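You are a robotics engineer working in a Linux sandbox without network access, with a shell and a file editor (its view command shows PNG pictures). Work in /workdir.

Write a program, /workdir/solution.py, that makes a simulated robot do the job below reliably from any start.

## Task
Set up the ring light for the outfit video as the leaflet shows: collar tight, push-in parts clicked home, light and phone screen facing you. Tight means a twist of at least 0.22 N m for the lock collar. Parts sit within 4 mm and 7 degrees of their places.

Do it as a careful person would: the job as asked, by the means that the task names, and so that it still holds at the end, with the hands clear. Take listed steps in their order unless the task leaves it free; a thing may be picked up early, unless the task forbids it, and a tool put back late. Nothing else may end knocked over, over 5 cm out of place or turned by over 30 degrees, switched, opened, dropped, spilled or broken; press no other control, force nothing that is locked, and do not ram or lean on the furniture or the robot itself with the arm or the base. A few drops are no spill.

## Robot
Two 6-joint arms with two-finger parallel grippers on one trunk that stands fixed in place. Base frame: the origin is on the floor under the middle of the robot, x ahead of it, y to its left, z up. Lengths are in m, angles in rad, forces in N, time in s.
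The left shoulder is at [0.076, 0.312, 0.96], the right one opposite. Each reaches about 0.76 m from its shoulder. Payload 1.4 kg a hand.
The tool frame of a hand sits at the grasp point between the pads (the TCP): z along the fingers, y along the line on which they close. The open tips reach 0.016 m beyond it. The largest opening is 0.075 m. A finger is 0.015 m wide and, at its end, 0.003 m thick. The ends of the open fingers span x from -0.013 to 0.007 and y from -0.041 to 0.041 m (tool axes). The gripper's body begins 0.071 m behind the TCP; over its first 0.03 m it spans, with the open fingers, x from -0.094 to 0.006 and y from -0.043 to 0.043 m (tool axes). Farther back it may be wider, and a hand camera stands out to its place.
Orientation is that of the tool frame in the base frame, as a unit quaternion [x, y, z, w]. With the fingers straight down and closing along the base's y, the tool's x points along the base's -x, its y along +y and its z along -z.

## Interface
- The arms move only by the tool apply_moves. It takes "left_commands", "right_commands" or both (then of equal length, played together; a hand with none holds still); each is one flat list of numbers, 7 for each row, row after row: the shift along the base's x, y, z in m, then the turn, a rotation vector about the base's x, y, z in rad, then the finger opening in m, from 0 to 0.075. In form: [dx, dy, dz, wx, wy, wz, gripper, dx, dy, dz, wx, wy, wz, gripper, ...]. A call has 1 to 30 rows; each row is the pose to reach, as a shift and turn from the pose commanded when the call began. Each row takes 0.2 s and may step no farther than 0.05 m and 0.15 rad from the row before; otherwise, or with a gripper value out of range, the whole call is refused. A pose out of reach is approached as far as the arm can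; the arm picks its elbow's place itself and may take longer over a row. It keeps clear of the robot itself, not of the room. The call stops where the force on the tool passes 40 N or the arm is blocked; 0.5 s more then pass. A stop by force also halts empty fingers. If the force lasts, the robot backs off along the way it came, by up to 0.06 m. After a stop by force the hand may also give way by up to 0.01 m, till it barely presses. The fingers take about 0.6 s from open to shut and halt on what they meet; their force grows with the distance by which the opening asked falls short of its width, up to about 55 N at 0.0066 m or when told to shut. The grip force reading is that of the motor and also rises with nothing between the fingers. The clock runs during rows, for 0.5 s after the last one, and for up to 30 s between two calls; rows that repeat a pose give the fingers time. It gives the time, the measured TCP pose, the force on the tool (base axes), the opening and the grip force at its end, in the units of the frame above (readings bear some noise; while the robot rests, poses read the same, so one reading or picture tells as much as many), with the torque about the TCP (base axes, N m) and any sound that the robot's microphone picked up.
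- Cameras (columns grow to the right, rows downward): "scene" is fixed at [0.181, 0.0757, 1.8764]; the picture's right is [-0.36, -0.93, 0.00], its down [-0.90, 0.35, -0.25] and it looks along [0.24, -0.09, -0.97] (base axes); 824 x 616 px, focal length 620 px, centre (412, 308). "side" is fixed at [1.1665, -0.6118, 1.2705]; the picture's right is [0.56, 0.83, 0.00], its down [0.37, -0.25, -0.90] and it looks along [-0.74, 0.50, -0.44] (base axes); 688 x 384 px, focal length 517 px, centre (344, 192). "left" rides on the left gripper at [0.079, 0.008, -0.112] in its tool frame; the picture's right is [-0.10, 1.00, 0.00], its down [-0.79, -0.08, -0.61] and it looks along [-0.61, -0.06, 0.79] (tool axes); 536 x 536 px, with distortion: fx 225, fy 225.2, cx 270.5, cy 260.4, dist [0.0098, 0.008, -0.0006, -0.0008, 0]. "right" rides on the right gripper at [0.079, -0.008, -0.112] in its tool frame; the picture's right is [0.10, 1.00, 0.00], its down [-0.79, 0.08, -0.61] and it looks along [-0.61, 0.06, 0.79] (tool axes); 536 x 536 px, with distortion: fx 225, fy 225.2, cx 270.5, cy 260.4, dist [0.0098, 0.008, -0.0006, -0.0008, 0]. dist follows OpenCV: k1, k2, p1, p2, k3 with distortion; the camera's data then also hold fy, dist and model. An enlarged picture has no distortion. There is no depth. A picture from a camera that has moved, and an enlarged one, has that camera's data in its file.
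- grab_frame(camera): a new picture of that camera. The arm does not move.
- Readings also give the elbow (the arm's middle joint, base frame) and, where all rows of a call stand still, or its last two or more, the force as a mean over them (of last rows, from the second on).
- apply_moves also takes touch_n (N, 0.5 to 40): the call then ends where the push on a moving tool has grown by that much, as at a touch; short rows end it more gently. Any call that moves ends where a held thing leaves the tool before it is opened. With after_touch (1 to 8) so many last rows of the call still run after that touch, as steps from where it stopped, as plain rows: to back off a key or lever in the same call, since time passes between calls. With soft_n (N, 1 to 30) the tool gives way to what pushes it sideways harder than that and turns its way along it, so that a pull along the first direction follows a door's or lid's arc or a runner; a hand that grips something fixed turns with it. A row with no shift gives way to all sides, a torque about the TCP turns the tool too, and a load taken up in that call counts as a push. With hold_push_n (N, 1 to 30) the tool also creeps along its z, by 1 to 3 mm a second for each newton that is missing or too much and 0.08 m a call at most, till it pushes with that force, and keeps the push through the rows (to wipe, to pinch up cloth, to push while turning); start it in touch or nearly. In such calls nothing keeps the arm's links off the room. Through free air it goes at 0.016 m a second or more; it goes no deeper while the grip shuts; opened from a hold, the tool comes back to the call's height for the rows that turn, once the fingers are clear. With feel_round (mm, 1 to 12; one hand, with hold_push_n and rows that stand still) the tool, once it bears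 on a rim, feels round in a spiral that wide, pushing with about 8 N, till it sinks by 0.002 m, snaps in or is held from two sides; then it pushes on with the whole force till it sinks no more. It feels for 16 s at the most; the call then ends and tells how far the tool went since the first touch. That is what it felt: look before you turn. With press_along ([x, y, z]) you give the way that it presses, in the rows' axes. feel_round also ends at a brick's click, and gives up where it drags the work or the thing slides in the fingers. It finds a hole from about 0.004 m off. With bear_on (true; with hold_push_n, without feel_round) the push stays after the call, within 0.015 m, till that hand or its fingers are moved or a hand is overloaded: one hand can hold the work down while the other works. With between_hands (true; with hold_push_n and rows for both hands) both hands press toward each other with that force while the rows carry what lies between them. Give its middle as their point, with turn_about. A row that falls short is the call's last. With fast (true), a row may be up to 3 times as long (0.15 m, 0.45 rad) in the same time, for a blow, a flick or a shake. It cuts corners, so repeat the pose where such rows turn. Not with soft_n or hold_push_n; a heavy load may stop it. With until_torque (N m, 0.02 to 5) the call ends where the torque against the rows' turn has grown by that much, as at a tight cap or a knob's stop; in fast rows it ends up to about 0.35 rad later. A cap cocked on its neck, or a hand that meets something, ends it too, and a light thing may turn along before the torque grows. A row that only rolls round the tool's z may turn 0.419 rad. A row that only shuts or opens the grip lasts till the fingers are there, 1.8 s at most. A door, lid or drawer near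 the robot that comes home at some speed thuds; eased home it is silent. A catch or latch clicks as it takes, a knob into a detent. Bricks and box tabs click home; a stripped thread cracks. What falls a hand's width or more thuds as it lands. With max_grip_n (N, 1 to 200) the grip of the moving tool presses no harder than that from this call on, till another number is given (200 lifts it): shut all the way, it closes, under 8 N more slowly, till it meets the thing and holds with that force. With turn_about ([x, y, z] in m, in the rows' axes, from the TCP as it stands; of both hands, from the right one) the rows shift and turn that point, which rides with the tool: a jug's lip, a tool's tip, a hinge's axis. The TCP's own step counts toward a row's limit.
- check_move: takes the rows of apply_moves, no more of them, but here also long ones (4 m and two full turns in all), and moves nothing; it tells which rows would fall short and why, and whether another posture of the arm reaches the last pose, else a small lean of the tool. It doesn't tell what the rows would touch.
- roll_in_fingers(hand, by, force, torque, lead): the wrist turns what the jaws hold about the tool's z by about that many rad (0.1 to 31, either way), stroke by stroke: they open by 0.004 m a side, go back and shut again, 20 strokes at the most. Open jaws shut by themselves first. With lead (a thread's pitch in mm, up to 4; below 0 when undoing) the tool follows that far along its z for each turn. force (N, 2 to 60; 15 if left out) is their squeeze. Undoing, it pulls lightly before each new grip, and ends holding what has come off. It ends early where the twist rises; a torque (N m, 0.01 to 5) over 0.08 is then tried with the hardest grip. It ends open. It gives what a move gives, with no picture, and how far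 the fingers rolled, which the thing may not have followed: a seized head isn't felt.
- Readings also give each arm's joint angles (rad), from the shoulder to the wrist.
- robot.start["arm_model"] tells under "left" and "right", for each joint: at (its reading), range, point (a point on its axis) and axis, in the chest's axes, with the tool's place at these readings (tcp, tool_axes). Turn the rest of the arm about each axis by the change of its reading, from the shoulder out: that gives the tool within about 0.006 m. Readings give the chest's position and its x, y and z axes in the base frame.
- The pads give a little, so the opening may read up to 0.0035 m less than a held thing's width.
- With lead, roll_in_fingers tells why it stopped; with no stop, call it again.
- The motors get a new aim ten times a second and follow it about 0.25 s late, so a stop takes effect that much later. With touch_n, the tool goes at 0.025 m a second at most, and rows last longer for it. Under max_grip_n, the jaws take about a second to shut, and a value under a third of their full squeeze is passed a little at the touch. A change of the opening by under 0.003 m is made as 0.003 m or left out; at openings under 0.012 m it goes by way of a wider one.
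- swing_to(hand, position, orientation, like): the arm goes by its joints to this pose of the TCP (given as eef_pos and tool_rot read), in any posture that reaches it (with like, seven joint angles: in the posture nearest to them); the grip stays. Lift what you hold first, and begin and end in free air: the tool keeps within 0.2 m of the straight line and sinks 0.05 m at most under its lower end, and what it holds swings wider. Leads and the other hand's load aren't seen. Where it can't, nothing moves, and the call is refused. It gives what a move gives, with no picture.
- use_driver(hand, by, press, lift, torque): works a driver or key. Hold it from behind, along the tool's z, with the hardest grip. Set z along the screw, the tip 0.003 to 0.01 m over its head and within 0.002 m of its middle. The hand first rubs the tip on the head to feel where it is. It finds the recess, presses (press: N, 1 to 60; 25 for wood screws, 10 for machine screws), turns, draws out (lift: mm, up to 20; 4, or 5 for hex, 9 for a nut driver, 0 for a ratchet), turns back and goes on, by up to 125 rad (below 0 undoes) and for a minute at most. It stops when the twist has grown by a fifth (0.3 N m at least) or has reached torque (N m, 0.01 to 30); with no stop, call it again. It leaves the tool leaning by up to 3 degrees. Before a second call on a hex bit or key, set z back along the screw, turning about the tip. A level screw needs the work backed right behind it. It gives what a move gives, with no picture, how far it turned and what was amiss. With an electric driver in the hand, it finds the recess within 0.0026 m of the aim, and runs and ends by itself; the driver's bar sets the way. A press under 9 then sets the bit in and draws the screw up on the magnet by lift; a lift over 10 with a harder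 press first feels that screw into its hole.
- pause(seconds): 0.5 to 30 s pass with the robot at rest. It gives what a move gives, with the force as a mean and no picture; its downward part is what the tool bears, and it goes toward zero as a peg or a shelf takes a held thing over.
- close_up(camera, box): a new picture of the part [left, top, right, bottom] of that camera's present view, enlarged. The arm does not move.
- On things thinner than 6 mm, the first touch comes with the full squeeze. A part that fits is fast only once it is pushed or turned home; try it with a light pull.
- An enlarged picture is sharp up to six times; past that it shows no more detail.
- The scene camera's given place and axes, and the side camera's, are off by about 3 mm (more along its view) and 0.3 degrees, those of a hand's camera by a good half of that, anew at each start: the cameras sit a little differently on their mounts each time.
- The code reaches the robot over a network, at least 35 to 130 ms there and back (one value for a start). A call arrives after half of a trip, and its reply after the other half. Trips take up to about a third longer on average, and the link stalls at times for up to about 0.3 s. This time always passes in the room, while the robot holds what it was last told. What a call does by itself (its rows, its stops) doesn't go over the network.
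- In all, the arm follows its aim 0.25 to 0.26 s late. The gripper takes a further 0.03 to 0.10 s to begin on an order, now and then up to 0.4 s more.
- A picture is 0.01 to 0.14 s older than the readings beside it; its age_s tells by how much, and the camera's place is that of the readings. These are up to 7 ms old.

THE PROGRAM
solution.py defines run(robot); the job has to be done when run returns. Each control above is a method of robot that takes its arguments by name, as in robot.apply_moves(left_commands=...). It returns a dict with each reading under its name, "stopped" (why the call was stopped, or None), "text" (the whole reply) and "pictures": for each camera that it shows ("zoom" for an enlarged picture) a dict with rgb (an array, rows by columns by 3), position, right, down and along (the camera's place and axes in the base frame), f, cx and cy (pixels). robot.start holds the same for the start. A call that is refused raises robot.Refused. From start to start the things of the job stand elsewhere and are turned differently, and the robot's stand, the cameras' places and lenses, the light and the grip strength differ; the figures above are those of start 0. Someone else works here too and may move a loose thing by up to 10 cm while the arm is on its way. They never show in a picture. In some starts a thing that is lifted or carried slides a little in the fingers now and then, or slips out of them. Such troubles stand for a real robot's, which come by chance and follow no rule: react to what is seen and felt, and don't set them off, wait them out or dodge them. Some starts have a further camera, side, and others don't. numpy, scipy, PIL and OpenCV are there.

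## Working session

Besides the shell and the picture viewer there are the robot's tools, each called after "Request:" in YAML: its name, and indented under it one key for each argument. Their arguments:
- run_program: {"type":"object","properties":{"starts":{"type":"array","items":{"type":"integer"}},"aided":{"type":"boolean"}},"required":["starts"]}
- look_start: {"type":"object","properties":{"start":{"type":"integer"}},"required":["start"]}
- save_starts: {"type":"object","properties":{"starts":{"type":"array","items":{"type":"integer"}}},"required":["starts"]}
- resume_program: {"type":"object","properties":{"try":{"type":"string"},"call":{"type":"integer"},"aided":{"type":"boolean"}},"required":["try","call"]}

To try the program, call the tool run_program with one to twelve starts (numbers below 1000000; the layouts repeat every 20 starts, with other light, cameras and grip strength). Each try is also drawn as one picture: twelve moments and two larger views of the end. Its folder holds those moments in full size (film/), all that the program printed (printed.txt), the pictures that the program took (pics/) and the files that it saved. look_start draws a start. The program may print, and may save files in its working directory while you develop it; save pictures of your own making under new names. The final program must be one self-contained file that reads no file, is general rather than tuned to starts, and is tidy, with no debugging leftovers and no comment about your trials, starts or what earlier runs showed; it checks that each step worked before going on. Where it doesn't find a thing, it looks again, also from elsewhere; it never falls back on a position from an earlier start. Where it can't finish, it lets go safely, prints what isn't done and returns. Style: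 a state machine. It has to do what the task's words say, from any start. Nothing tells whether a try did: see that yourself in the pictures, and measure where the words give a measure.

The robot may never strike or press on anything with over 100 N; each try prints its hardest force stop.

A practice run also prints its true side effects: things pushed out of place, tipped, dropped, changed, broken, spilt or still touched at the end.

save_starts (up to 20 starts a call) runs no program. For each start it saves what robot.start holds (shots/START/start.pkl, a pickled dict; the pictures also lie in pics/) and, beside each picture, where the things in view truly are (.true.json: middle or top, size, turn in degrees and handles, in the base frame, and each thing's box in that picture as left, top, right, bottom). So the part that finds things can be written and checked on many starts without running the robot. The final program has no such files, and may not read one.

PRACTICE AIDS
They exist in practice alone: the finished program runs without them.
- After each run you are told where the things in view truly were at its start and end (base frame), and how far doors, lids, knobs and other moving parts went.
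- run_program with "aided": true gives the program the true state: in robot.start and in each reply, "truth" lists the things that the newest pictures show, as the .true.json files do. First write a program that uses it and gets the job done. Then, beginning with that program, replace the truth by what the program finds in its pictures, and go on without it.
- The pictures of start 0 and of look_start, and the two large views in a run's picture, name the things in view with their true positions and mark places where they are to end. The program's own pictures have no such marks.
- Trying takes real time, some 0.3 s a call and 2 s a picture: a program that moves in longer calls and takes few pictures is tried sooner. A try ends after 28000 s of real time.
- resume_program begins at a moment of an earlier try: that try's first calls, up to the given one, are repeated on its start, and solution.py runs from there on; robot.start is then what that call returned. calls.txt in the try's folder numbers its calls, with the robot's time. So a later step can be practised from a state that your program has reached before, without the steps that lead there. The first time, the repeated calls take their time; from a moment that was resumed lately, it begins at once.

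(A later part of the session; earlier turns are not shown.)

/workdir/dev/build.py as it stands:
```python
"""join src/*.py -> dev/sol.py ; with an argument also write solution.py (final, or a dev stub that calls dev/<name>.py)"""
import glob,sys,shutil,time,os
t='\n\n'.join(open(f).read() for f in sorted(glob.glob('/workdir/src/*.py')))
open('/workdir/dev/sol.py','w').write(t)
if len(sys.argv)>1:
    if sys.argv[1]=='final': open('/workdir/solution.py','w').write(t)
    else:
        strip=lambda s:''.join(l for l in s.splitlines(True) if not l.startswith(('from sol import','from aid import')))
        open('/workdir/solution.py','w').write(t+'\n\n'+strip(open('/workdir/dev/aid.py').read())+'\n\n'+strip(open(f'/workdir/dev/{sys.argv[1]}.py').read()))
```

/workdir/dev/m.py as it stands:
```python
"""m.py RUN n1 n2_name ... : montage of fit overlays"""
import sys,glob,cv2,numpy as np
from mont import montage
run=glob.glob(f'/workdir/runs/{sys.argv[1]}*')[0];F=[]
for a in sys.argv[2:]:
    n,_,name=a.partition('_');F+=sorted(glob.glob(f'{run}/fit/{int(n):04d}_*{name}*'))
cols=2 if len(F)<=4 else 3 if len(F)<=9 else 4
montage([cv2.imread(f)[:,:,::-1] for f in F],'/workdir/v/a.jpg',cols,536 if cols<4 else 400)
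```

```bash
cd /workdir; head -42 runs/009_start0/printed.txt | cut -c1-200
```

```text
(0, 'ff', 'touch') lag mm 13 rad 0.01 F [-2.8, -1.5, 5.2] pos [402.1 -59.8 745.5] t 12.6
16 lag mm 49 rad 0.05 F [-1.6, -1.8, 18.9] pos [401.6 -59.9 743.9] t 13.8
20 lag mm 48 rad 0.04 F [0.9, 0.8, 18.2] pos [402.1 -60.6 743.9] t 15.0
22 lag mm 53 rad 0.04 F [0.5, 1.3, 19.8] pos [402.3 -61.1 743.7] t 16.2
24 lag mm 58 rad 0.05 F [0.3, -0.4, 21.6] pos [402.1 -61.  743.4] t 17.4
26 lag mm 64 rad 0.05 F [2.0, 2.0, 24.2] pos [402.1 -61.2 743.4] t 18.5
28 lag mm 69 rad 0.06 F [-1.5, -0.9, 25.9] pos [402.  -61.2 743.1] t 19.7
30 lag mm 73 rad 0.06 F [0.9, 1.2, 27.0] pos [401.1 -61.9 742.1] t 20.9
32 lag mm 74 rad 0.05 F [-2.6, -0.5, 28.6] pos [402.2 -61.  742.6] t 22.1
up lag mm 77 rad 0.06 F [5.6, 4.0, 6.0] pos [401.9 -61.7 745.7] t 23.3
up lag mm 110 rad 0.03 F [-0.9, -1.4, -2.6] pos [383.7 -74.8 782.1] t 24.5
(0, 'hold', 'touch') lag mm 14 rad 0.01 F [-1.9, -0.8, 3.3] pos [402.6 -59.1 745.5] t 28.7
15 lag mm 13 rad 0.01 F [-5.5, -2.3, 14.7] pos [402.3 -59.  744.2] t 31.7
30 lag mm 10 rad 0.02 F [-6.1, -2.8, 28.1] pos [402.6 -58.8 742.8] t 34.6
30 lag mm 11 rad 0.02 F [-5.2, -3.5, 29.7] pos [402.6 -58.6 742.5] t 37.6
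up lag mm 14 rad 0.01 F [4.6, 3.4, 7.5] pos [402.8 -59.2 745.7] t 38.8
up lag mm 46 rad 0.02 F [-0.2, 0.8, -2.5] pos [396.6 -63.9 777.3] t 40.0
(0, 'ff+hold', 'touch') lag mm 15 rad 0.03 F [-0.8, -1.4, 4.0] pos [404.6 -56.6 745.7] t 44.2
15 lag mm 47 rad 0.06 F [0.0, 1.1, 17.0] pos [404.  -56.7 744.2] t 46.0
22 lag mm 61 rad 0.07 F [-0.4, 0.5, 22.7] pos [403.7 -56.6 743.5] t 47.8
26 lag mm 59 rad 0.06 F [-2.3, -1.2, 25.8] pos [404.1 -56.9 743.2] t 49.6
30 lag mm 67 rad 0.06 F [-2.5, -1.5, 30.5] pos [403.2 -56.8 741.1] t 51.4
up lag mm 71 rad 0.09 F [3.9, 2.8, 7.6] pos [403.5 -57.3 745.6] t 52.5
up lag mm 98 rad 0.01 F [0.4, 0.0, -1.1] pos [380.6 -73.6 776.6] t 53.7
(0.7, 'ff', 'touch') lag mm 10 rad 0.03 F [-3.4, -0.4, 4.6] pos [400.5 -59.  742.4] t 60.8
16 lag mm 101 rad 0.32 F [-2.5, -1.7, 16.6] pos [397.9 -60.9 739. ] t 62.2
#34 SAYS ['stopped in row 3 (right hand): the arm was blocked (hand on something outside); the commanded pose is now the measured one']
20 lag mm 0 rad 0.00 F [1.0, 0.8, 0.1] pos [404.2 -54.8 745.8] t 63.9
up lag mm 46 rad 0.07 F [0.2, -1.0, -3.2] pos [390.9 -64.4 789.4] t 65.1
(0.7, 'hold', 'touch') lag mm 17 rad 0.04 F [-0.2, -1.4, 5.5] pos [398.2 -60.3 742.2] t 69.2
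15 lag mm 54 rad 0.23 F [-0.3, -0.5, 9.9] pos [432.8 -34.6 738.6] t 72.2
30 lag mm 64 rad 0.27 F [-11.3, -6.1, 31.8] pos [442.4 -30.2 735.5] t 75.2
30 lag mm 64 rad 0.27 F [-9.8, -6.1, 31.4] pos [442.8 -30.1 736. ] t 78.4
up lag mm 32 rad 0.12 F [0.2, 0.6, 1.9] pos [414.4 -50.8 741.5] t 79.5
up lag mm 49 rad 0.01 F [0.2, -0.5, -3.9] pos [389.7 -68.2 777.8] t 80.7
(0.7, 'ff+hold', 'touch') lag mm 11 rad 0.03 F [-3.5, -2.0, 4.2] pos [399.4 -60.3 742.4] t 84.9
15 lag mm 95 rad 0.30 F [-3.5, -2.1, 17.3] pos [396.6 -62.3 739.3] t 86.9
22 lag mm 124 rad 0.41 F [-3.3, -1.3, 22.1] pos [394.4 -63.9 737.4] t 88.7
26 lag mm 145 rad 0.48 F [-3.8, -1.1, 26.7] pos [391.4 -66.3 732.5] t 90.5
30 lag mm 168 rad 0.56 F [-4.6, -2.0, 31.2] pos [390.7 -66.6 731.7] t 92.3
#49 SAYS ['stopped in row 3 (right hand): the arm was blocked (hand on something outside); the commanded pose is now the measured one']
up lag mm 133 rad 0.37 F [0.7, 0.6, -0.2] pos [350.7 -94.8 746.3] t 94.0
```

```bash
cd /workdir
ls src dev; sed -n '/^def refine/,$p' src/c_world.py | head -5; grep -n "adrift\|USUAL" src/d_arm.py
```

```text
dev:
__pycache__
aid.py
armdata.pkl
build.py
fitmodel.py
geo.py
kin.py
m.py
models0.py
mont.py
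probe.py
sol.py
t1.py
t2.py
t3.py
t4.py
x1.py
x2.py

src:
a_math.py
b_shapes.py
c_world.py
d_arm.py
e_scene.py
f_plan.py
g_find.py
h_work.py
def refine(view, shape, start, expected, cov, screens, blur):
    """Draw the shape from start onto the picture's edges, held by what was expected of it."""
    T, about = start, apply(expected, shape.middle)
    prior = np.linalg.inv(cov + 1e-12 * np.eye(6))
    while True:
8:USUAL_ERRORS = np.r_[np.zeros(12), -2, 0, 0, 0, -1, -.7, 1.5, .7, 5] * MM
32:        self.errors = USUAL_ERRORS.copy()
```

```bash
cd /workdir; wc -l src/*.py dev/*.py; ls runs
```

```text
   158 src/a_math.py
   326 src/b_shapes.py
   302 src/c_world.py
   185 src/d_arm.py
   191 src/e_scene.py
   169 src/f_plan.py
    35 src/g_find.py
    75 src/h_work.py
    68 dev/aid.py
     9 dev/build.py
    49 dev/fitmodel.py
   200 dev/geo.py
    38 dev/kin.py
     8 dev/m.py
    42 dev/models0.py
    37 dev/mont.py
    39 dev/probe.py
  1455 dev/sol.py
     7 dev/t1.py
    26 dev/t2.py
    31 dev/t3.py
    42 dev/t4.py
    33 dev/x1.py
    25 dev/x2.py
  3550 total
002_start0
003_start1
004_start0
005_start0
005_start1
005_start13
005_start18
006_start0
006_start15
006_start6
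007_start0
008_start0
009_start0
```

```bash
cd /workdir; cat src/a_math.py src/b_shapes.py
```

```text
"""Assemble the ring light stand as its leaflet shows.

Every part has a small solid model. Its edges are fitted to the camera pictures, and one Kalman filter turns the fits
into the places of the parts and the errors of the arms and cameras. A planner picks grips (setting a part down and
taking it anew where one grip will not do), the soft joints are driven with their friction and stiffness allowed for,
and a state machine goes through the leaflet, checking each step before the next.
"""
import itertools
from dataclasses import dataclass
from functools import cached_property

import cv2
import numpy as np
from scipy.spatial import ConvexHull
from scipy.spatial.transform import Rotation

cv2.setNumThreads(1)

PI = np.pi
MM = 1e-3
UP = np.array([0., 0., 1.])
ORIGIN = np.zeros(3)


class Setback(Exception):
    """A step did not work out; the state machine looks again and retries."""


# ---------------------------------------------------------------------------------------------------------------------
# Poses (4 x 4 matrices, or stacks of them) and twists (shift, then rotation vector)

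def norm(v):
    return np.linalg.norm(v, axis=-1)


def unit(v):
    return v / (norm(v)[..., None] + 1e-12)


def cross(a, b):
    return np.stack([a[..., i] * b[..., j] - a[..., j] * b[..., i] for i, j in ((1, 2), (2, 0), (0, 1))], -1)


def skew(v):
    return np.array([[0, -v[2], v[1]], [v[2], 0, -v[0]], [-v[1], v[0], 0]])


def shift(v):
    T = np.zeros(np.shape(v)[:-1] + (4, 4)) + np.eye(4)
    T[..., :3, 3] = v
    return T


def turn(axis, angle):
    T = np.zeros(np.shape(angle) + (4, 4)) + np.eye(4)
    i, j = (axis + 1) % 3, (axis + 2) % 3
    T[..., i, i] = T[..., j, j] = np.cos(angle)
    T[..., j, i] = np.sin(angle)
    T[..., i, j] = -T[..., j, i]
    return T


def inv(T):
    back = np.zeros_like(T) + np.eye(4)
    back[..., :3, :3] = np.swapaxes(T[..., :3, :3], -1, -2)
    back[..., :3, 3] = -np.einsum('...ij,...j->...i', back[..., :3, :3], T[..., :3, 3])
    return back


def apply(T, points):
    return points @ np.swapaxes(T[..., :3, :3], -1, -2) + (T[:3, 3] if T.ndim == 2 else T[..., None, :3, 3])


def twist(x, about=ORIGIN):
    T = np.eye(4)
    T[:3, :3] = cv2.Rodrigues(np.array(x[3:], float))[0]
    T[:3, 3] = about + x[:3] - T[:3, :3] @ about
    return T


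def untwist(T, about=ORIGIN):
    return np.r_[apply(T, about) - about, Rotation.from_matrix(T[:3, :3]).as_rotvec()]


def difference(goal, T):
    """The twist about T's origin that takes T to goal."""
    return untwist(goal @ inv(T), T[:3, 3])


def adjoint(T):
    A = np.zeros((6, 6))
    A[:3, :3] = A[3:, 3:] = T[:3, :3]
    A[:3, 3:] = skew(T[:3, 3]) @ T[:3, :3]
    return A


def raised(T, height):
    return shift(np.multiply.outer(height, UP)) @ T


def heading(T):
    return np.arctan2(T[..., 1, 0], T[..., 0, 0])


# ---------------------------------------------------------------------------------------------------------------------
# Arm kinematics

JOINT_AXES = (2, 1, 1, 1, 0, 2)
JOINT_PLACES = shift(np.array([[0, 0, 0], [20, 0, 0], [0, 0, 264], [-60, 0, 245], [0, 0, 74], [0, 0, 35.3]]) * MM)
TOOL_PLACE = shift([.044, 0, .131])
LOWEST = np.array([-2.58, -1.535, .035, -1.535, -1.535, -2.059])
HIGHEST = np.array([2.58, 2.059, 3.054, 1.535, 1.535, 2.059])
STIFFNESS = np.array([80., 80., 80., 10., 10., 10.])
DEAD_BAND = np.array([4., 14., 9., 8., 8., 6.]) * MM


def link_poses(shoulder, q):
    """Poses of the six links and of the tool."""
    poses = [shoulder]
    for k, axis in enumerate(JOINT_AXES):
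        poses.append(poses[-1] @ JOINT_PLACES[k] @ turn(axis, q[..., k]))
    return poses[1:] + [poses[-1] @ TOOL_PLACE]


def joint_twists(shoulder, q):
    """Columns: the tool's twist about the origin for each joint."""
    links = link_poses(shoulder, q)
    axes = np.stack([T[..., :3, axis] for T, axis in zip(links, JOINT_AXES)], -2)
    places = np.stack([T[..., :3, 3] for T in links[:6]], -2)
    return np.swapaxes(np.concatenate([cross(places, axes), axes], -1), -1, -2)


def joint_angles(shoulder, T):
    """Joint angles that give the tool these poses; past its reach the elbow's angle comes out under its limit."""
    x, z, wrist = (v @ shoulder[:3, :3] for v in (T[..., :3, 0], T[..., :3, 2], T[..., :3, 3] - shoulder[:3, 3]))
    wrist = wrist - .044 * x - .1663 * z
    q1 = np.arctan2(wrist[..., 1], wrist[..., 0])
    c, s = np.cos(q1), np.sin(q1)
    (x_out, x_side), (z_out, z_side) = ((c * v[..., 0] + s * v[..., 1], c * v[..., 1] - s * v[..., 0]) for v in (x, z))
    q5 = -np.arcsin(np.clip(z_side, -1, 1))
    pitch = (np.arctan2(z_out, z[..., 2]) + 1) % (2 * PI) - 1
    c, s = np.cos(pitch), np.sin(pitch)
    q6 = np.arctan2(np.cos(q5) * x_side + np.sin(q5) * (s * x_out + c * x[..., 2]), c * x_out - s * x[..., 2])
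    out, up = np.hypot(wrist[..., 0], wrist[..., 1]) - .02 - .074 * s, wrist[..., 2] - .074 * c
    upper, fore = .264, np.hypot(.06, .245)
    cosine = (out ** 2 + up ** 2 - upper ** 2 - fore ** 2) / (2 * upper * fore)
    bend = np.where(cosine < 1, np.arccos(np.clip(cosine, -1, 1)), -1.)
    q2 = np.arctan2(out, up) - np.arctan2(fore * np.sin(bend), upper + fore * np.cos(bend))
    q3 = bend + np.arctan2(.06, .245)
    return np.stack([q1, q2, q3, pitch - q2 - q3, q5, q6], -1)


def strain(q):
    """Cost of a posture: it grows toward the joints' limits and the stretched elbow, and is endless at them."""
    room = np.minimum(q - LOWEST, HIGHEST - q)
    cost = ((np.maximum(.3 - room, 0) / .2) ** 2).sum(-1) + (np.maximum(1. - q[..., 2], 0) / .25) ** 2
    cost += .1 * q[..., 5] ** 2 + .3 * q[..., 4] ** 4
    return np.where((room.min(-1) > .04) & (q[..., 2] > .42), cost, np.inf)
# ---------------------------------------------------------------------------------------------------------------------
# Solid models (sizes in mm where they are given, in m once built)

class Loft:
    """A round or rounded rectangular section drawn along z; the profile lists (height, inset or None for the axis)."""

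    def __init__(self, colour, section, profile, at=(0, 0, 0), tipped=False, crease=52):
        circular = np.isscalar(section)
        half_x, half_y, radius = (section,) * 3 if circular else section
        if circular:
            steps = 12 if radius > 40 else 7 if radius > 6 else 4
        else:
            steps = 4 if radius > 2.6 else 2 if radius > .9 else 1
        share = np.arange(steps + (not circular)) / steps
        quarter = np.repeat(np.arange(4), len(share))
        angle = (quarter + np.tile(share, 4)) * PI / 2
        signs = np.array([[1, 1], [-1, 1], [-1, -1], [1, -1]])[quarter]
        rings = np.zeros((len(profile), len(angle), 3))
        for ring, (height, inset) in zip(rings, profile):
            ring[:, 2] = height
            if inset is not None:
                corner = max(radius - inset, .15)
                ring[:, :2] = signs * (np.array([half_x, half_y]) - inset - corner)
                ring[:, :2] += corner * np.c_[np.cos(angle), np.sin(angle)]
        self.colour = colour
        self.frame = shift(np.array(at) * MM) @ turn(0, PI / 2 * tipped)
        self.local = rings.reshape(-1, 3) * MM
        self.vertices = V = apply(self.frame, self.local)
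        n, m = len(angle), len(profile)
        i, j = np.divmod(np.arange((m - 1) * n), n)
        after = (j + 1) % n
        self.faces = F = np.c_[i * n + j, i * n + after, (i + 1) * n + after, (i + 1) * n + j]
        self.normals = unit(cross(V[F[:, 2]] - V[F[:, 0]], V[F[:, 3]] - V[F[:, 1]]) * 1e6)
        below = np.where(i > 0, i - 1, m - 2 if profile[0] == profile[-1] else 0) * n + j
        edges = np.r_[F[:, [0, 1]], F[:, [1, 2]]]
        real = norm(V[edges[:, 0]] - V[edges[:, 1]]) > 1e-6
        self.edges = edges[real]
        self.sides = np.r_[np.c_[i * n + j, below], np.c_[i * n + j, i * n + after]][real]
        bend = self.normals[self.sides].prod(1).sum(1)
        self.sharp = (bend < np.cos(np.radians(crease))) & ((np.arange(len(edges)) < len(F))[real] | (radius < 2.6))

    def prism(self):
        """Corners of the eight-sided prism round it."""
        (x, y, high), low = self.local.max(0), self.local[:, 2].min()
        cut = max(x + y - self.local[:, :2].sum(1).max(), 1e-4)
        outline = [(a * u, b * v) for a in (-1, 1) for b in (-1, 1) for u, v in ((x - cut, y), (x, y - cut))]
        return apply(self.frame, np.array([(u, v, z) for u, v in outline for z in (low, high)]))


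def surface_points(quads, spacing):
    """Points spread over four-cornered faces, one to a cell of the given size."""
    points = []
    for a, b, c, d in quads:
        u, v = (np.linspace(0, 1, 2 + int(max(norm(e), norm(f)) / spacing)) for e, f in ((b - a, c - d), (d - a, c - b)))
        u, v = u[:, None, None], v[None, :, None]
        points.append(((1 - v) * (a + u * (b - a)) + v * (d + u * (c - d))).reshape(-1, 3))
    points = np.concatenate(points)
    points = points[np.argsort(-norm(points - points.mean(0)))]
    return points[np.unique(np.round(points / spacing * 1.3), axis=0, return_index=True)[1]]


class Hulls:
    """Convex pieces fixed to one frame, for clearance and for what they hide."""

    def __init__(self, *pieces):
        self.pieces = pieces
        self.corners = np.concatenate(pieces)
        self.low, self.high = self.corners.min(0), self.corners.max(0)
        planes = [np.unique(ConvexHull(piece).equations.round(5) + 0., axis=0) for piece in pieces]
        most = max(map(len, planes))
        self.planes = np.stack([p[np.arange(most) % len(p)] for p in planes], 1).astype('f4')

    def heights(self, points):
        flat = self.planes.reshape(-1, 4)
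        return (flat[:, :3] @ points.T.astype('f4') + flat[:, 3:]).reshape(*self.planes.shape[:2], -1)

    def gap(self, T, points, enough):
        """Least distance to the points (below zero inside), up to enough."""
        middle = apply(T, (self.low + self.high) / 2)
        half = abs(T[:3, :3]) @ (self.high - self.low) / 2 + enough
        for axis in (1, 2, 0):
            points = points[abs(points[:, axis] - middle[axis]) < half[axis]]
        return self.heights(apply(inv(T), points)).max(0).min(initial=enough)

    def hides(self, T, eye, points):
        heights = self.heights(apply(inv(T), np.r_[[eye], points]))
        start, fall = heights[..., :1], heights[..., :1] - heights[..., 1:]
        meets = start / np.where(fall == 0, 1e-9, fall)
        enters = np.where(fall >= 0, meets, 0).max(0).clip(0)
        leaves = np.where(fall < 0, meets, 1).min(0).clip(None, .997)
        return (enters < leaves).any(0)

    @cached_property
    def cloud(self):
        triangles = np.concatenate([piece[ConvexHull(piece).simplices] for piece in self.pieces])
        return surface_points(triangles[:, [0, 1, 2, 2]], .016)


class Shape:
    """Lofts joined into one body."""

    def __init__(self, *lofts):
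        self.lofts = lofts
        self.first_vertex = np.cumsum([0] + [len(loft.vertices) for loft in lofts])
        self.first_face = np.cumsum([0] + [len(loft.faces) for loft in lofts])
        self.vertices = np.concatenate([loft.vertices for loft in lofts])
        self.normals = np.concatenate([loft.normals for loft in lofts])
        self.sharp = np.concatenate([loft.sharp for loft in lofts])
        self.faces = np.concatenate([loft.faces + n for loft, n in zip(lofts, self.first_vertex)])
        self.edges = np.concatenate([loft.edges + n for loft, n in zip(lofts, self.first_vertex)])
        self.sides = np.concatenate([loft.sides + n for loft, n in zip(lofts, self.first_face)])
        self.offsets = (self.normals * self.vertices[self.faces[:, 0]]).sum(1)
        self.low, self.high = self.vertices.min(0), self.vertices.max(0)
        self.middle = (self.low + self.high) / 2
        self.radius = norm(self.vertices - self.middle).max()

    @cached_property
    def hulls(self):
        return Hulls(*[loft.prism() for loft in self.lofts if np.ptp(loft.local[:, 2]) > MM])

    @cached_property
    def cloud(self):
        return surface_points(self.vertices[self.faces], .005 if self.radius < .1 else .007)

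    def cast(self, eye, points):
        """For the rays from eye to the points: the share of the way to the first hit (or inf), and the loft hit."""
        rays = points - eye
        first, hit = np.full(len(rays), np.inf), np.full(len(rays), -1)
        depth = self.offsets - self.normals @ eye
        ways, corners = unit(rays), self.vertices - eye
        for k in range(len(self.lofts)):
            toward = unit(corners[self.first_vertex[k]:self.first_vertex[k + 1]])
            axis = unit(toward.mean(0))
            cone = (toward @ axis).min()
            near = np.flatnonzero(ways @ axis >= (cone - 1e-7 if cone > 0 else -1))
            front = self.first_face[k] + np.flatnonzero(depth[self.first_face[k]:self.first_face[k + 1]] < 0)
            if len(near) and len(front):
                quads = corners[self.faces[front]]
                walls = cross(np.roll(quads, -1, 1), quads)
                ray, face = np.nonzero(np.logical_and.reduce([rays[near] @ walls[:, n].T >= -1e-14 for n in range(4)]))
                ray, face = near[ray], front[face]
                share = depth[face] / np.minimum((rays[ray] * self.normals[face]).sum(1), -1e-12)
                np.minimum.at(first, ray, share)
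                hit[ray[share <= first[ray]]] = k
        return first, hit

    def hides(self, T, eye, points):
        back = inv(T)
        return self.cast(apply(back, eye), apply(back, points))[0] < 1 - 2 * MM / norm(points - eye)


def solid(low, high, foot=None, head=None):
    """Profile of a block, with a chamfer (inset, height) at its foot or head."""
    lower = [(low, foot[0]), (low + foot[1], 0)] if foot else [(low, 0)]
    upper = [(high - head[1], 0), (high, head[0])] if head else [(high, 0)]
    return [(low, None), *lower, *upper, (high, None)]


def tube(low, high, wall, lead=0):
    """Profile of a wall, with a lead-in at its upper inner edge."""
    rim = [(high, wall - lead), (high - 2, wall)] if lead else [(high, wall)]
    return [(low, 0), (high, 0), *rim, (low, wall), (low, 0)]


def box(x, y, z):
    return np.array(list(itertools.product(x, y, z))) * MM


def rod(axis, ends, centre, radius):
    """Corners of an eight-sided rod along a coordinate axis."""
    angles = (np.arange(8) + .5) * PI / 4
    ring = np.array(centre) + radius * 1.05 * np.c_[np.cos(angles), np.sin(angles)]
    return np.concatenate([np.insert(ring, axis, end, 1) for end in ends]) * MM


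# ---------------------------------------------------------------------------------------------------------------------
# The robot's own body

BLADE = np.array([(x, y, z) for z, back, thick in ((16.5, -8, 3.2), (-40, -62, 15)) for x in (6, back) for y in (0, thick)])
FINGER = (BLADE * MM, box((-66, 6), (0, 22), (-67, -40)), box((-101, -66), (0, 22), (-67, -47)))
PALM = (box((-96, 7), (-46, 46), (-91, -67)), rod(2, (-195, -91), (-44, 0), 30), box((-95, -70), (-14, 14), (-115, -91)))
CAMERA_STALK = box((-15, 72), (-12, 12), (-125, -113))
CAMERA_CASE = np.array([(x, y, z) for x, z in ((68, -120), (86, -102), (104, -120), (86, -138)) for y in (-21, 21)]) * MM
LIMBS = {1: Hulls(box((-36, 36), (-38, 38), (30, 295))),
         2: Hulls(box((-92, -28), (-36, 36), (40, 275))),
         3: Hulls(rod(0, (-100, 0), (0, 74), 35), box((-85, 35), (-36, 36), (-30, 45)))}
STAND = Hulls(box((100, 130), (-400, 400), (-110, -66)))
_hands = {}


def hand_hulls(opening, camera=True):
    """The gripper in the tool frame."""
    key = round(opening / MM), camera
    if key not in _hands:
        fingers = [(piece + [0, key[0] * MM / 2, 0]) * [1, side, 1] for piece in FINGER for side in (-1, 1)]
        _hands[key] = Hulls(*fingers, *PALM, *([CAMERA_STALK, CAMERA_CASE] if camera else []))
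    return _hands[key]


# ---------------------------------------------------------------------------------------------------------------------
# The parts. Each has its origin under its middle and its front toward -y, as it stands in the finished stand.

OPEN = .075
PAD = np.array([-.001, 0, 0])


@dataclass
class Hold:
    """Grips that close along one axis of a part ('round': along any radius) on one spot, at any pitch."""
    axis: str
    spot: tuple
    width: float
    cost: float = 0.


@dataclass(eq=False)
class Kind:
    shape: Shape
    turns: int = 1
    holds: tuple = ()
    rests: tuple = ((0, 0, 1),)
    mass: float = .03
    squeeze: float = 50.

    @cached_property
    def symmetries(self):
        return turn(2, np.arange(self.turns) * 2 * PI / self.turns)

    @property
    def round(self):
        return self.turns > 4

    @cached_property
    def grips(self):
        """Tool poses in the part's frame that the part itself leaves free, with their widths and costs."""
        found = []
        closings = {'x': turn(2, np.array([-PI / 2, PI / 2])), 'y': turn(2, np.array([0, PI])),
                    'z': turn(0, np.array([-PI / 2, PI / 2])), 'round': turn(2, np.arange(12) * PI / 6)}
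        pitches = turn(1, np.radians(np.arange(0, 360, 10)))
        for hold in self.holds:
            width = hold.width * MM
            hand = hand_hulls(min(width + .014, OPEN))
            needed = min(.004, (OPEN - width) / 2 - .001)
            for closing, pitch, (depth, cost) in itertools.product(closings[hold.axis], pitches, GRIP_DEPTHS):
                T = shift(np.array(hold.spot) * MM) @ closing @ pitch @ shift(-PAD - depth * UP)
                if hand.gap(T, self.shape.cloud, .005) > needed:
                    found.append((T, width, hold.cost + cost))
        return tuple(map(np.array, zip(*found)))


GRIP_DEPTHS = ((.001, 0.), (.006, .15), (.0105, .6))
SIDES = ((1, 0, 0), (-1, 0, 0), (0, 1, 0), (0, -1, 0))
FLAT = ((0, 0, 1), (0, 0, -1))
POST = (0, 45, 0)
BAYS = ((-92, -36, 0), (-24, -36, 0))
PIN = (42, -36, 0)
DOCK = (98, -36, 0)
SOCKET = 135.6

BASE = Kind(Shape(
    Loft('white', (130, 75, 12), solid(0, 15, head=(2.5, 3))),
    *[Loft('black', (23.6, 28.6, 3), tube(15, 25, 2.9, 1.8), bay) for bay in BAYS],
    *[Loft('gold', (2, 8, .2), solid(15, 15.3), np.add(bay, (x, 0, 0))) for bay in BAYS for x in (-8, 8)],
    Loft('steel', 2.8, solid(15, 27), PIN),
    Loft('black', (19.6, 10.6, 5), tube(15, 30.6, 2.9, 1.8), DOCK),
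    Loft('copper', (13, 13, 2), [(15, None), (15, -4.3), (25, 0), (73.2, 0), (73.2, None)], POST),
    Loft('copper', (9.25, 9.25, .5), solid(73.2, 85, head=(1.8, 3)), POST),
    Loft('steel', 7.5, solid(85, 109), POST),
    Loft('steel', (4.6, 4.6, .5), solid(109, 129, head=(1.5, 3)), POST)),
    holds=(Hold('x', (0, 45, 55), 26), Hold('y', (0, 45, 55), 26)), mass=.5)
BATTERY = Kind(Shape(
    Loft('blue', (20, 25, 2), solid(0, 25.3, (1.5, 2), (1.5, 2.3))),
    Loft('white', (12, 17, .2), tube(25.3, 25.4, 1.27)),
    Loft('white', (7.3, 2.85, .2), solid(25.3, 25.4))),
    2, (Hold('x', (0, 0, 18), 40), Hold('y', (0, 0, 18), 50), Hold('x', (0, 0, 12), 40, .5), Hold('y', (0, 0, 12), 50, .5)),
    FLAT + SIDES)
REMOTE = Kind(Shape(
    Loft('yellow', (16, 7, 3.3), solid(0, 52, (1.7, 1.9), (2.1, 4.1))),
    Loft('black', 8, solid(7, 7.5), (0, 0, 34), tipped=True)),
    1, (Hold('x', (0, 0, 38), 32), Hold('x', (0, 0, 26), 32, .3), Hold('x', (0, 0, 12), 32, 1), Hold('z', (0, 0, 26), 52, 1)),
    FLAT + SIDES)
KNOB = Kind(Shape(
    Loft('copper', 13, [(12, None), (12, 10), (0, 10), (0, 0), (14.9, 0), (19, .94), (19, None)])),
    24, (Hold('round', (0, 0, 10), 26), Hold('z', (0, 0, 9.5), 19, 1)), FLAT + SIDES[:1])
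COLLAR = Kind(Shape(
    Loft('copper', 19, [(0, 10.7), (0, 1), (1, 0), (15, 0), (16, 1), (16, 10.7), (0, 10.7)], crease=40)),
    24, (Hold('round', (0, 0, 9), 38), Hold('z', (0, 0, 8), 16, 1)), FLAT + SIDES[:1])
MICROPHONE = Kind(Shape(
    Loft('steel', 4, solid(0, 14.2, (1.4, 2))),
    Loft('grey', 11, solid(14.2, 46, (2, 2))),
    Loft('grey', 10, solid(46, 78, head=(3.1, 4.9)))),
    24, (Hold('round', (0, 0, 36), 22), Hold('round', (0, 0, 60), 20, .3)), SIDES[:1])
WINDSHIELD = Kind(Shape(
    Loft('red', 18, [(30, None), (30, 7), (3, 7), (0, 5.1), (0, 2.1), (3, 0), (30.3, 0), (38.2, 2), (44, 9.4), (44, None)])),
    24, (Hold('round', (0, 0, 22), 36),), FLAT[:1] + SIDES[:1], .005, 12.)
CROSSBAR = Kind(Shape(
    Loft('dark', (16, 16, 6), tube(0, 11.4, 6)),
    *[Loft('dark', (67.5, 13.46, 1), solid(0, 11.4), (x, 0, 0)) for x in (-83.5, 83.5)],
    Loft('copper', (11.27, 11.27, 4.5), tube(11.4, 26, 4.7, 1.8), (-SOCKET, 0, 0)),
    Loft('steel', 10.27, tube(11.4, 26, 6, 1.8), (SOCKET, 0, 0))),
    1, (Hold('y', (0, 0, 6), 32), Hold('y', (-30, 0, 6), 27, 2), Hold('y', (30, 0, 6), 27, 2)), FLAT + SIDES[2:], .1)
CRADLE = Kind(Shape(
    Loft('white', (6, 6, .5), solid(0, 15.3, (1.2, 2))),
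    Loft('white', (39.8, 8.6, 1), solid(15.3, 17.6)),
    Loft('white', (39.9, 8.7, 4), tube(17.6, 40.4, 3.6, 1.9)),
    Loft('white', (13.84, 1.67, 1), solid(40.4, 78), (0, 7.47, 0))),
    1, (Hold('y', (0, 0, 30), 17.4), Hold('x', (0, 7.47, 58), 27.7, 1)), SIDES[2:])
RING = Kind(Shape(
    Loft('black', 80, [(-8.15, 25), (-8.15, 0), (5.23, 0), (5.23, 25), (-8.15, 25)], (0, 0, 103), tipped=True),
    Loft('white', 80, [(5.23, 25), (5.23, 0), (10.44, 2), (10.44, 23), (5.23, 25)], (0, 0, 103), tipped=True),
    Loft('black', (9, 9, 3), tube(0, 17, 3.7)),
    Loft('black', (11, 9, 1), solid(17, 26))),
    1, (Hold('z', (0, 0, 170.5), 25), Hold('y', (0, -1, 170.5), 18.6)), SIDES[2:], .1)
PHONE = Kind(Shape(
    Loft('pink', (35, 4, 2.5), solid(0, 142, (1.5, 2), (1.5, 3))),
    Loft('black', (33.1, 67.1, .3), solid(4, 4.2), (0, 0, 71.1), tipped=True)),
    1, (Hold('y', (0, 0, 122), 8), Hold('x', (0, 0, 115), 70, 2), Hold('x', (0, 0, 71), 70, 2)), SIDES[2:], .15)

BOARD_HEIGHT = .009
BOARD = Kind(Shape(
    Loft('wood', (440, 165, .5), tube(-9, 1, 5)),
    Loft('wood', (42.5, 11, 4), tube(0, 14, 4), (-345, -20, 0)),
    Loft('wood', (14, 10, 4), tube(0, 14, 4), (-215, -20, 0)),
    *[Loft('wood', (7, 25, .5), solid(0, 8), (x, -120, 0)) for x in (-365, -185)],
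    Loft('wood', 12, tube(0, 14, 7), (215, 75, 0)),
    Loft('wood', (22, 12.5, 4), tube(0, 14, 4), (365, -25, 0))))
```

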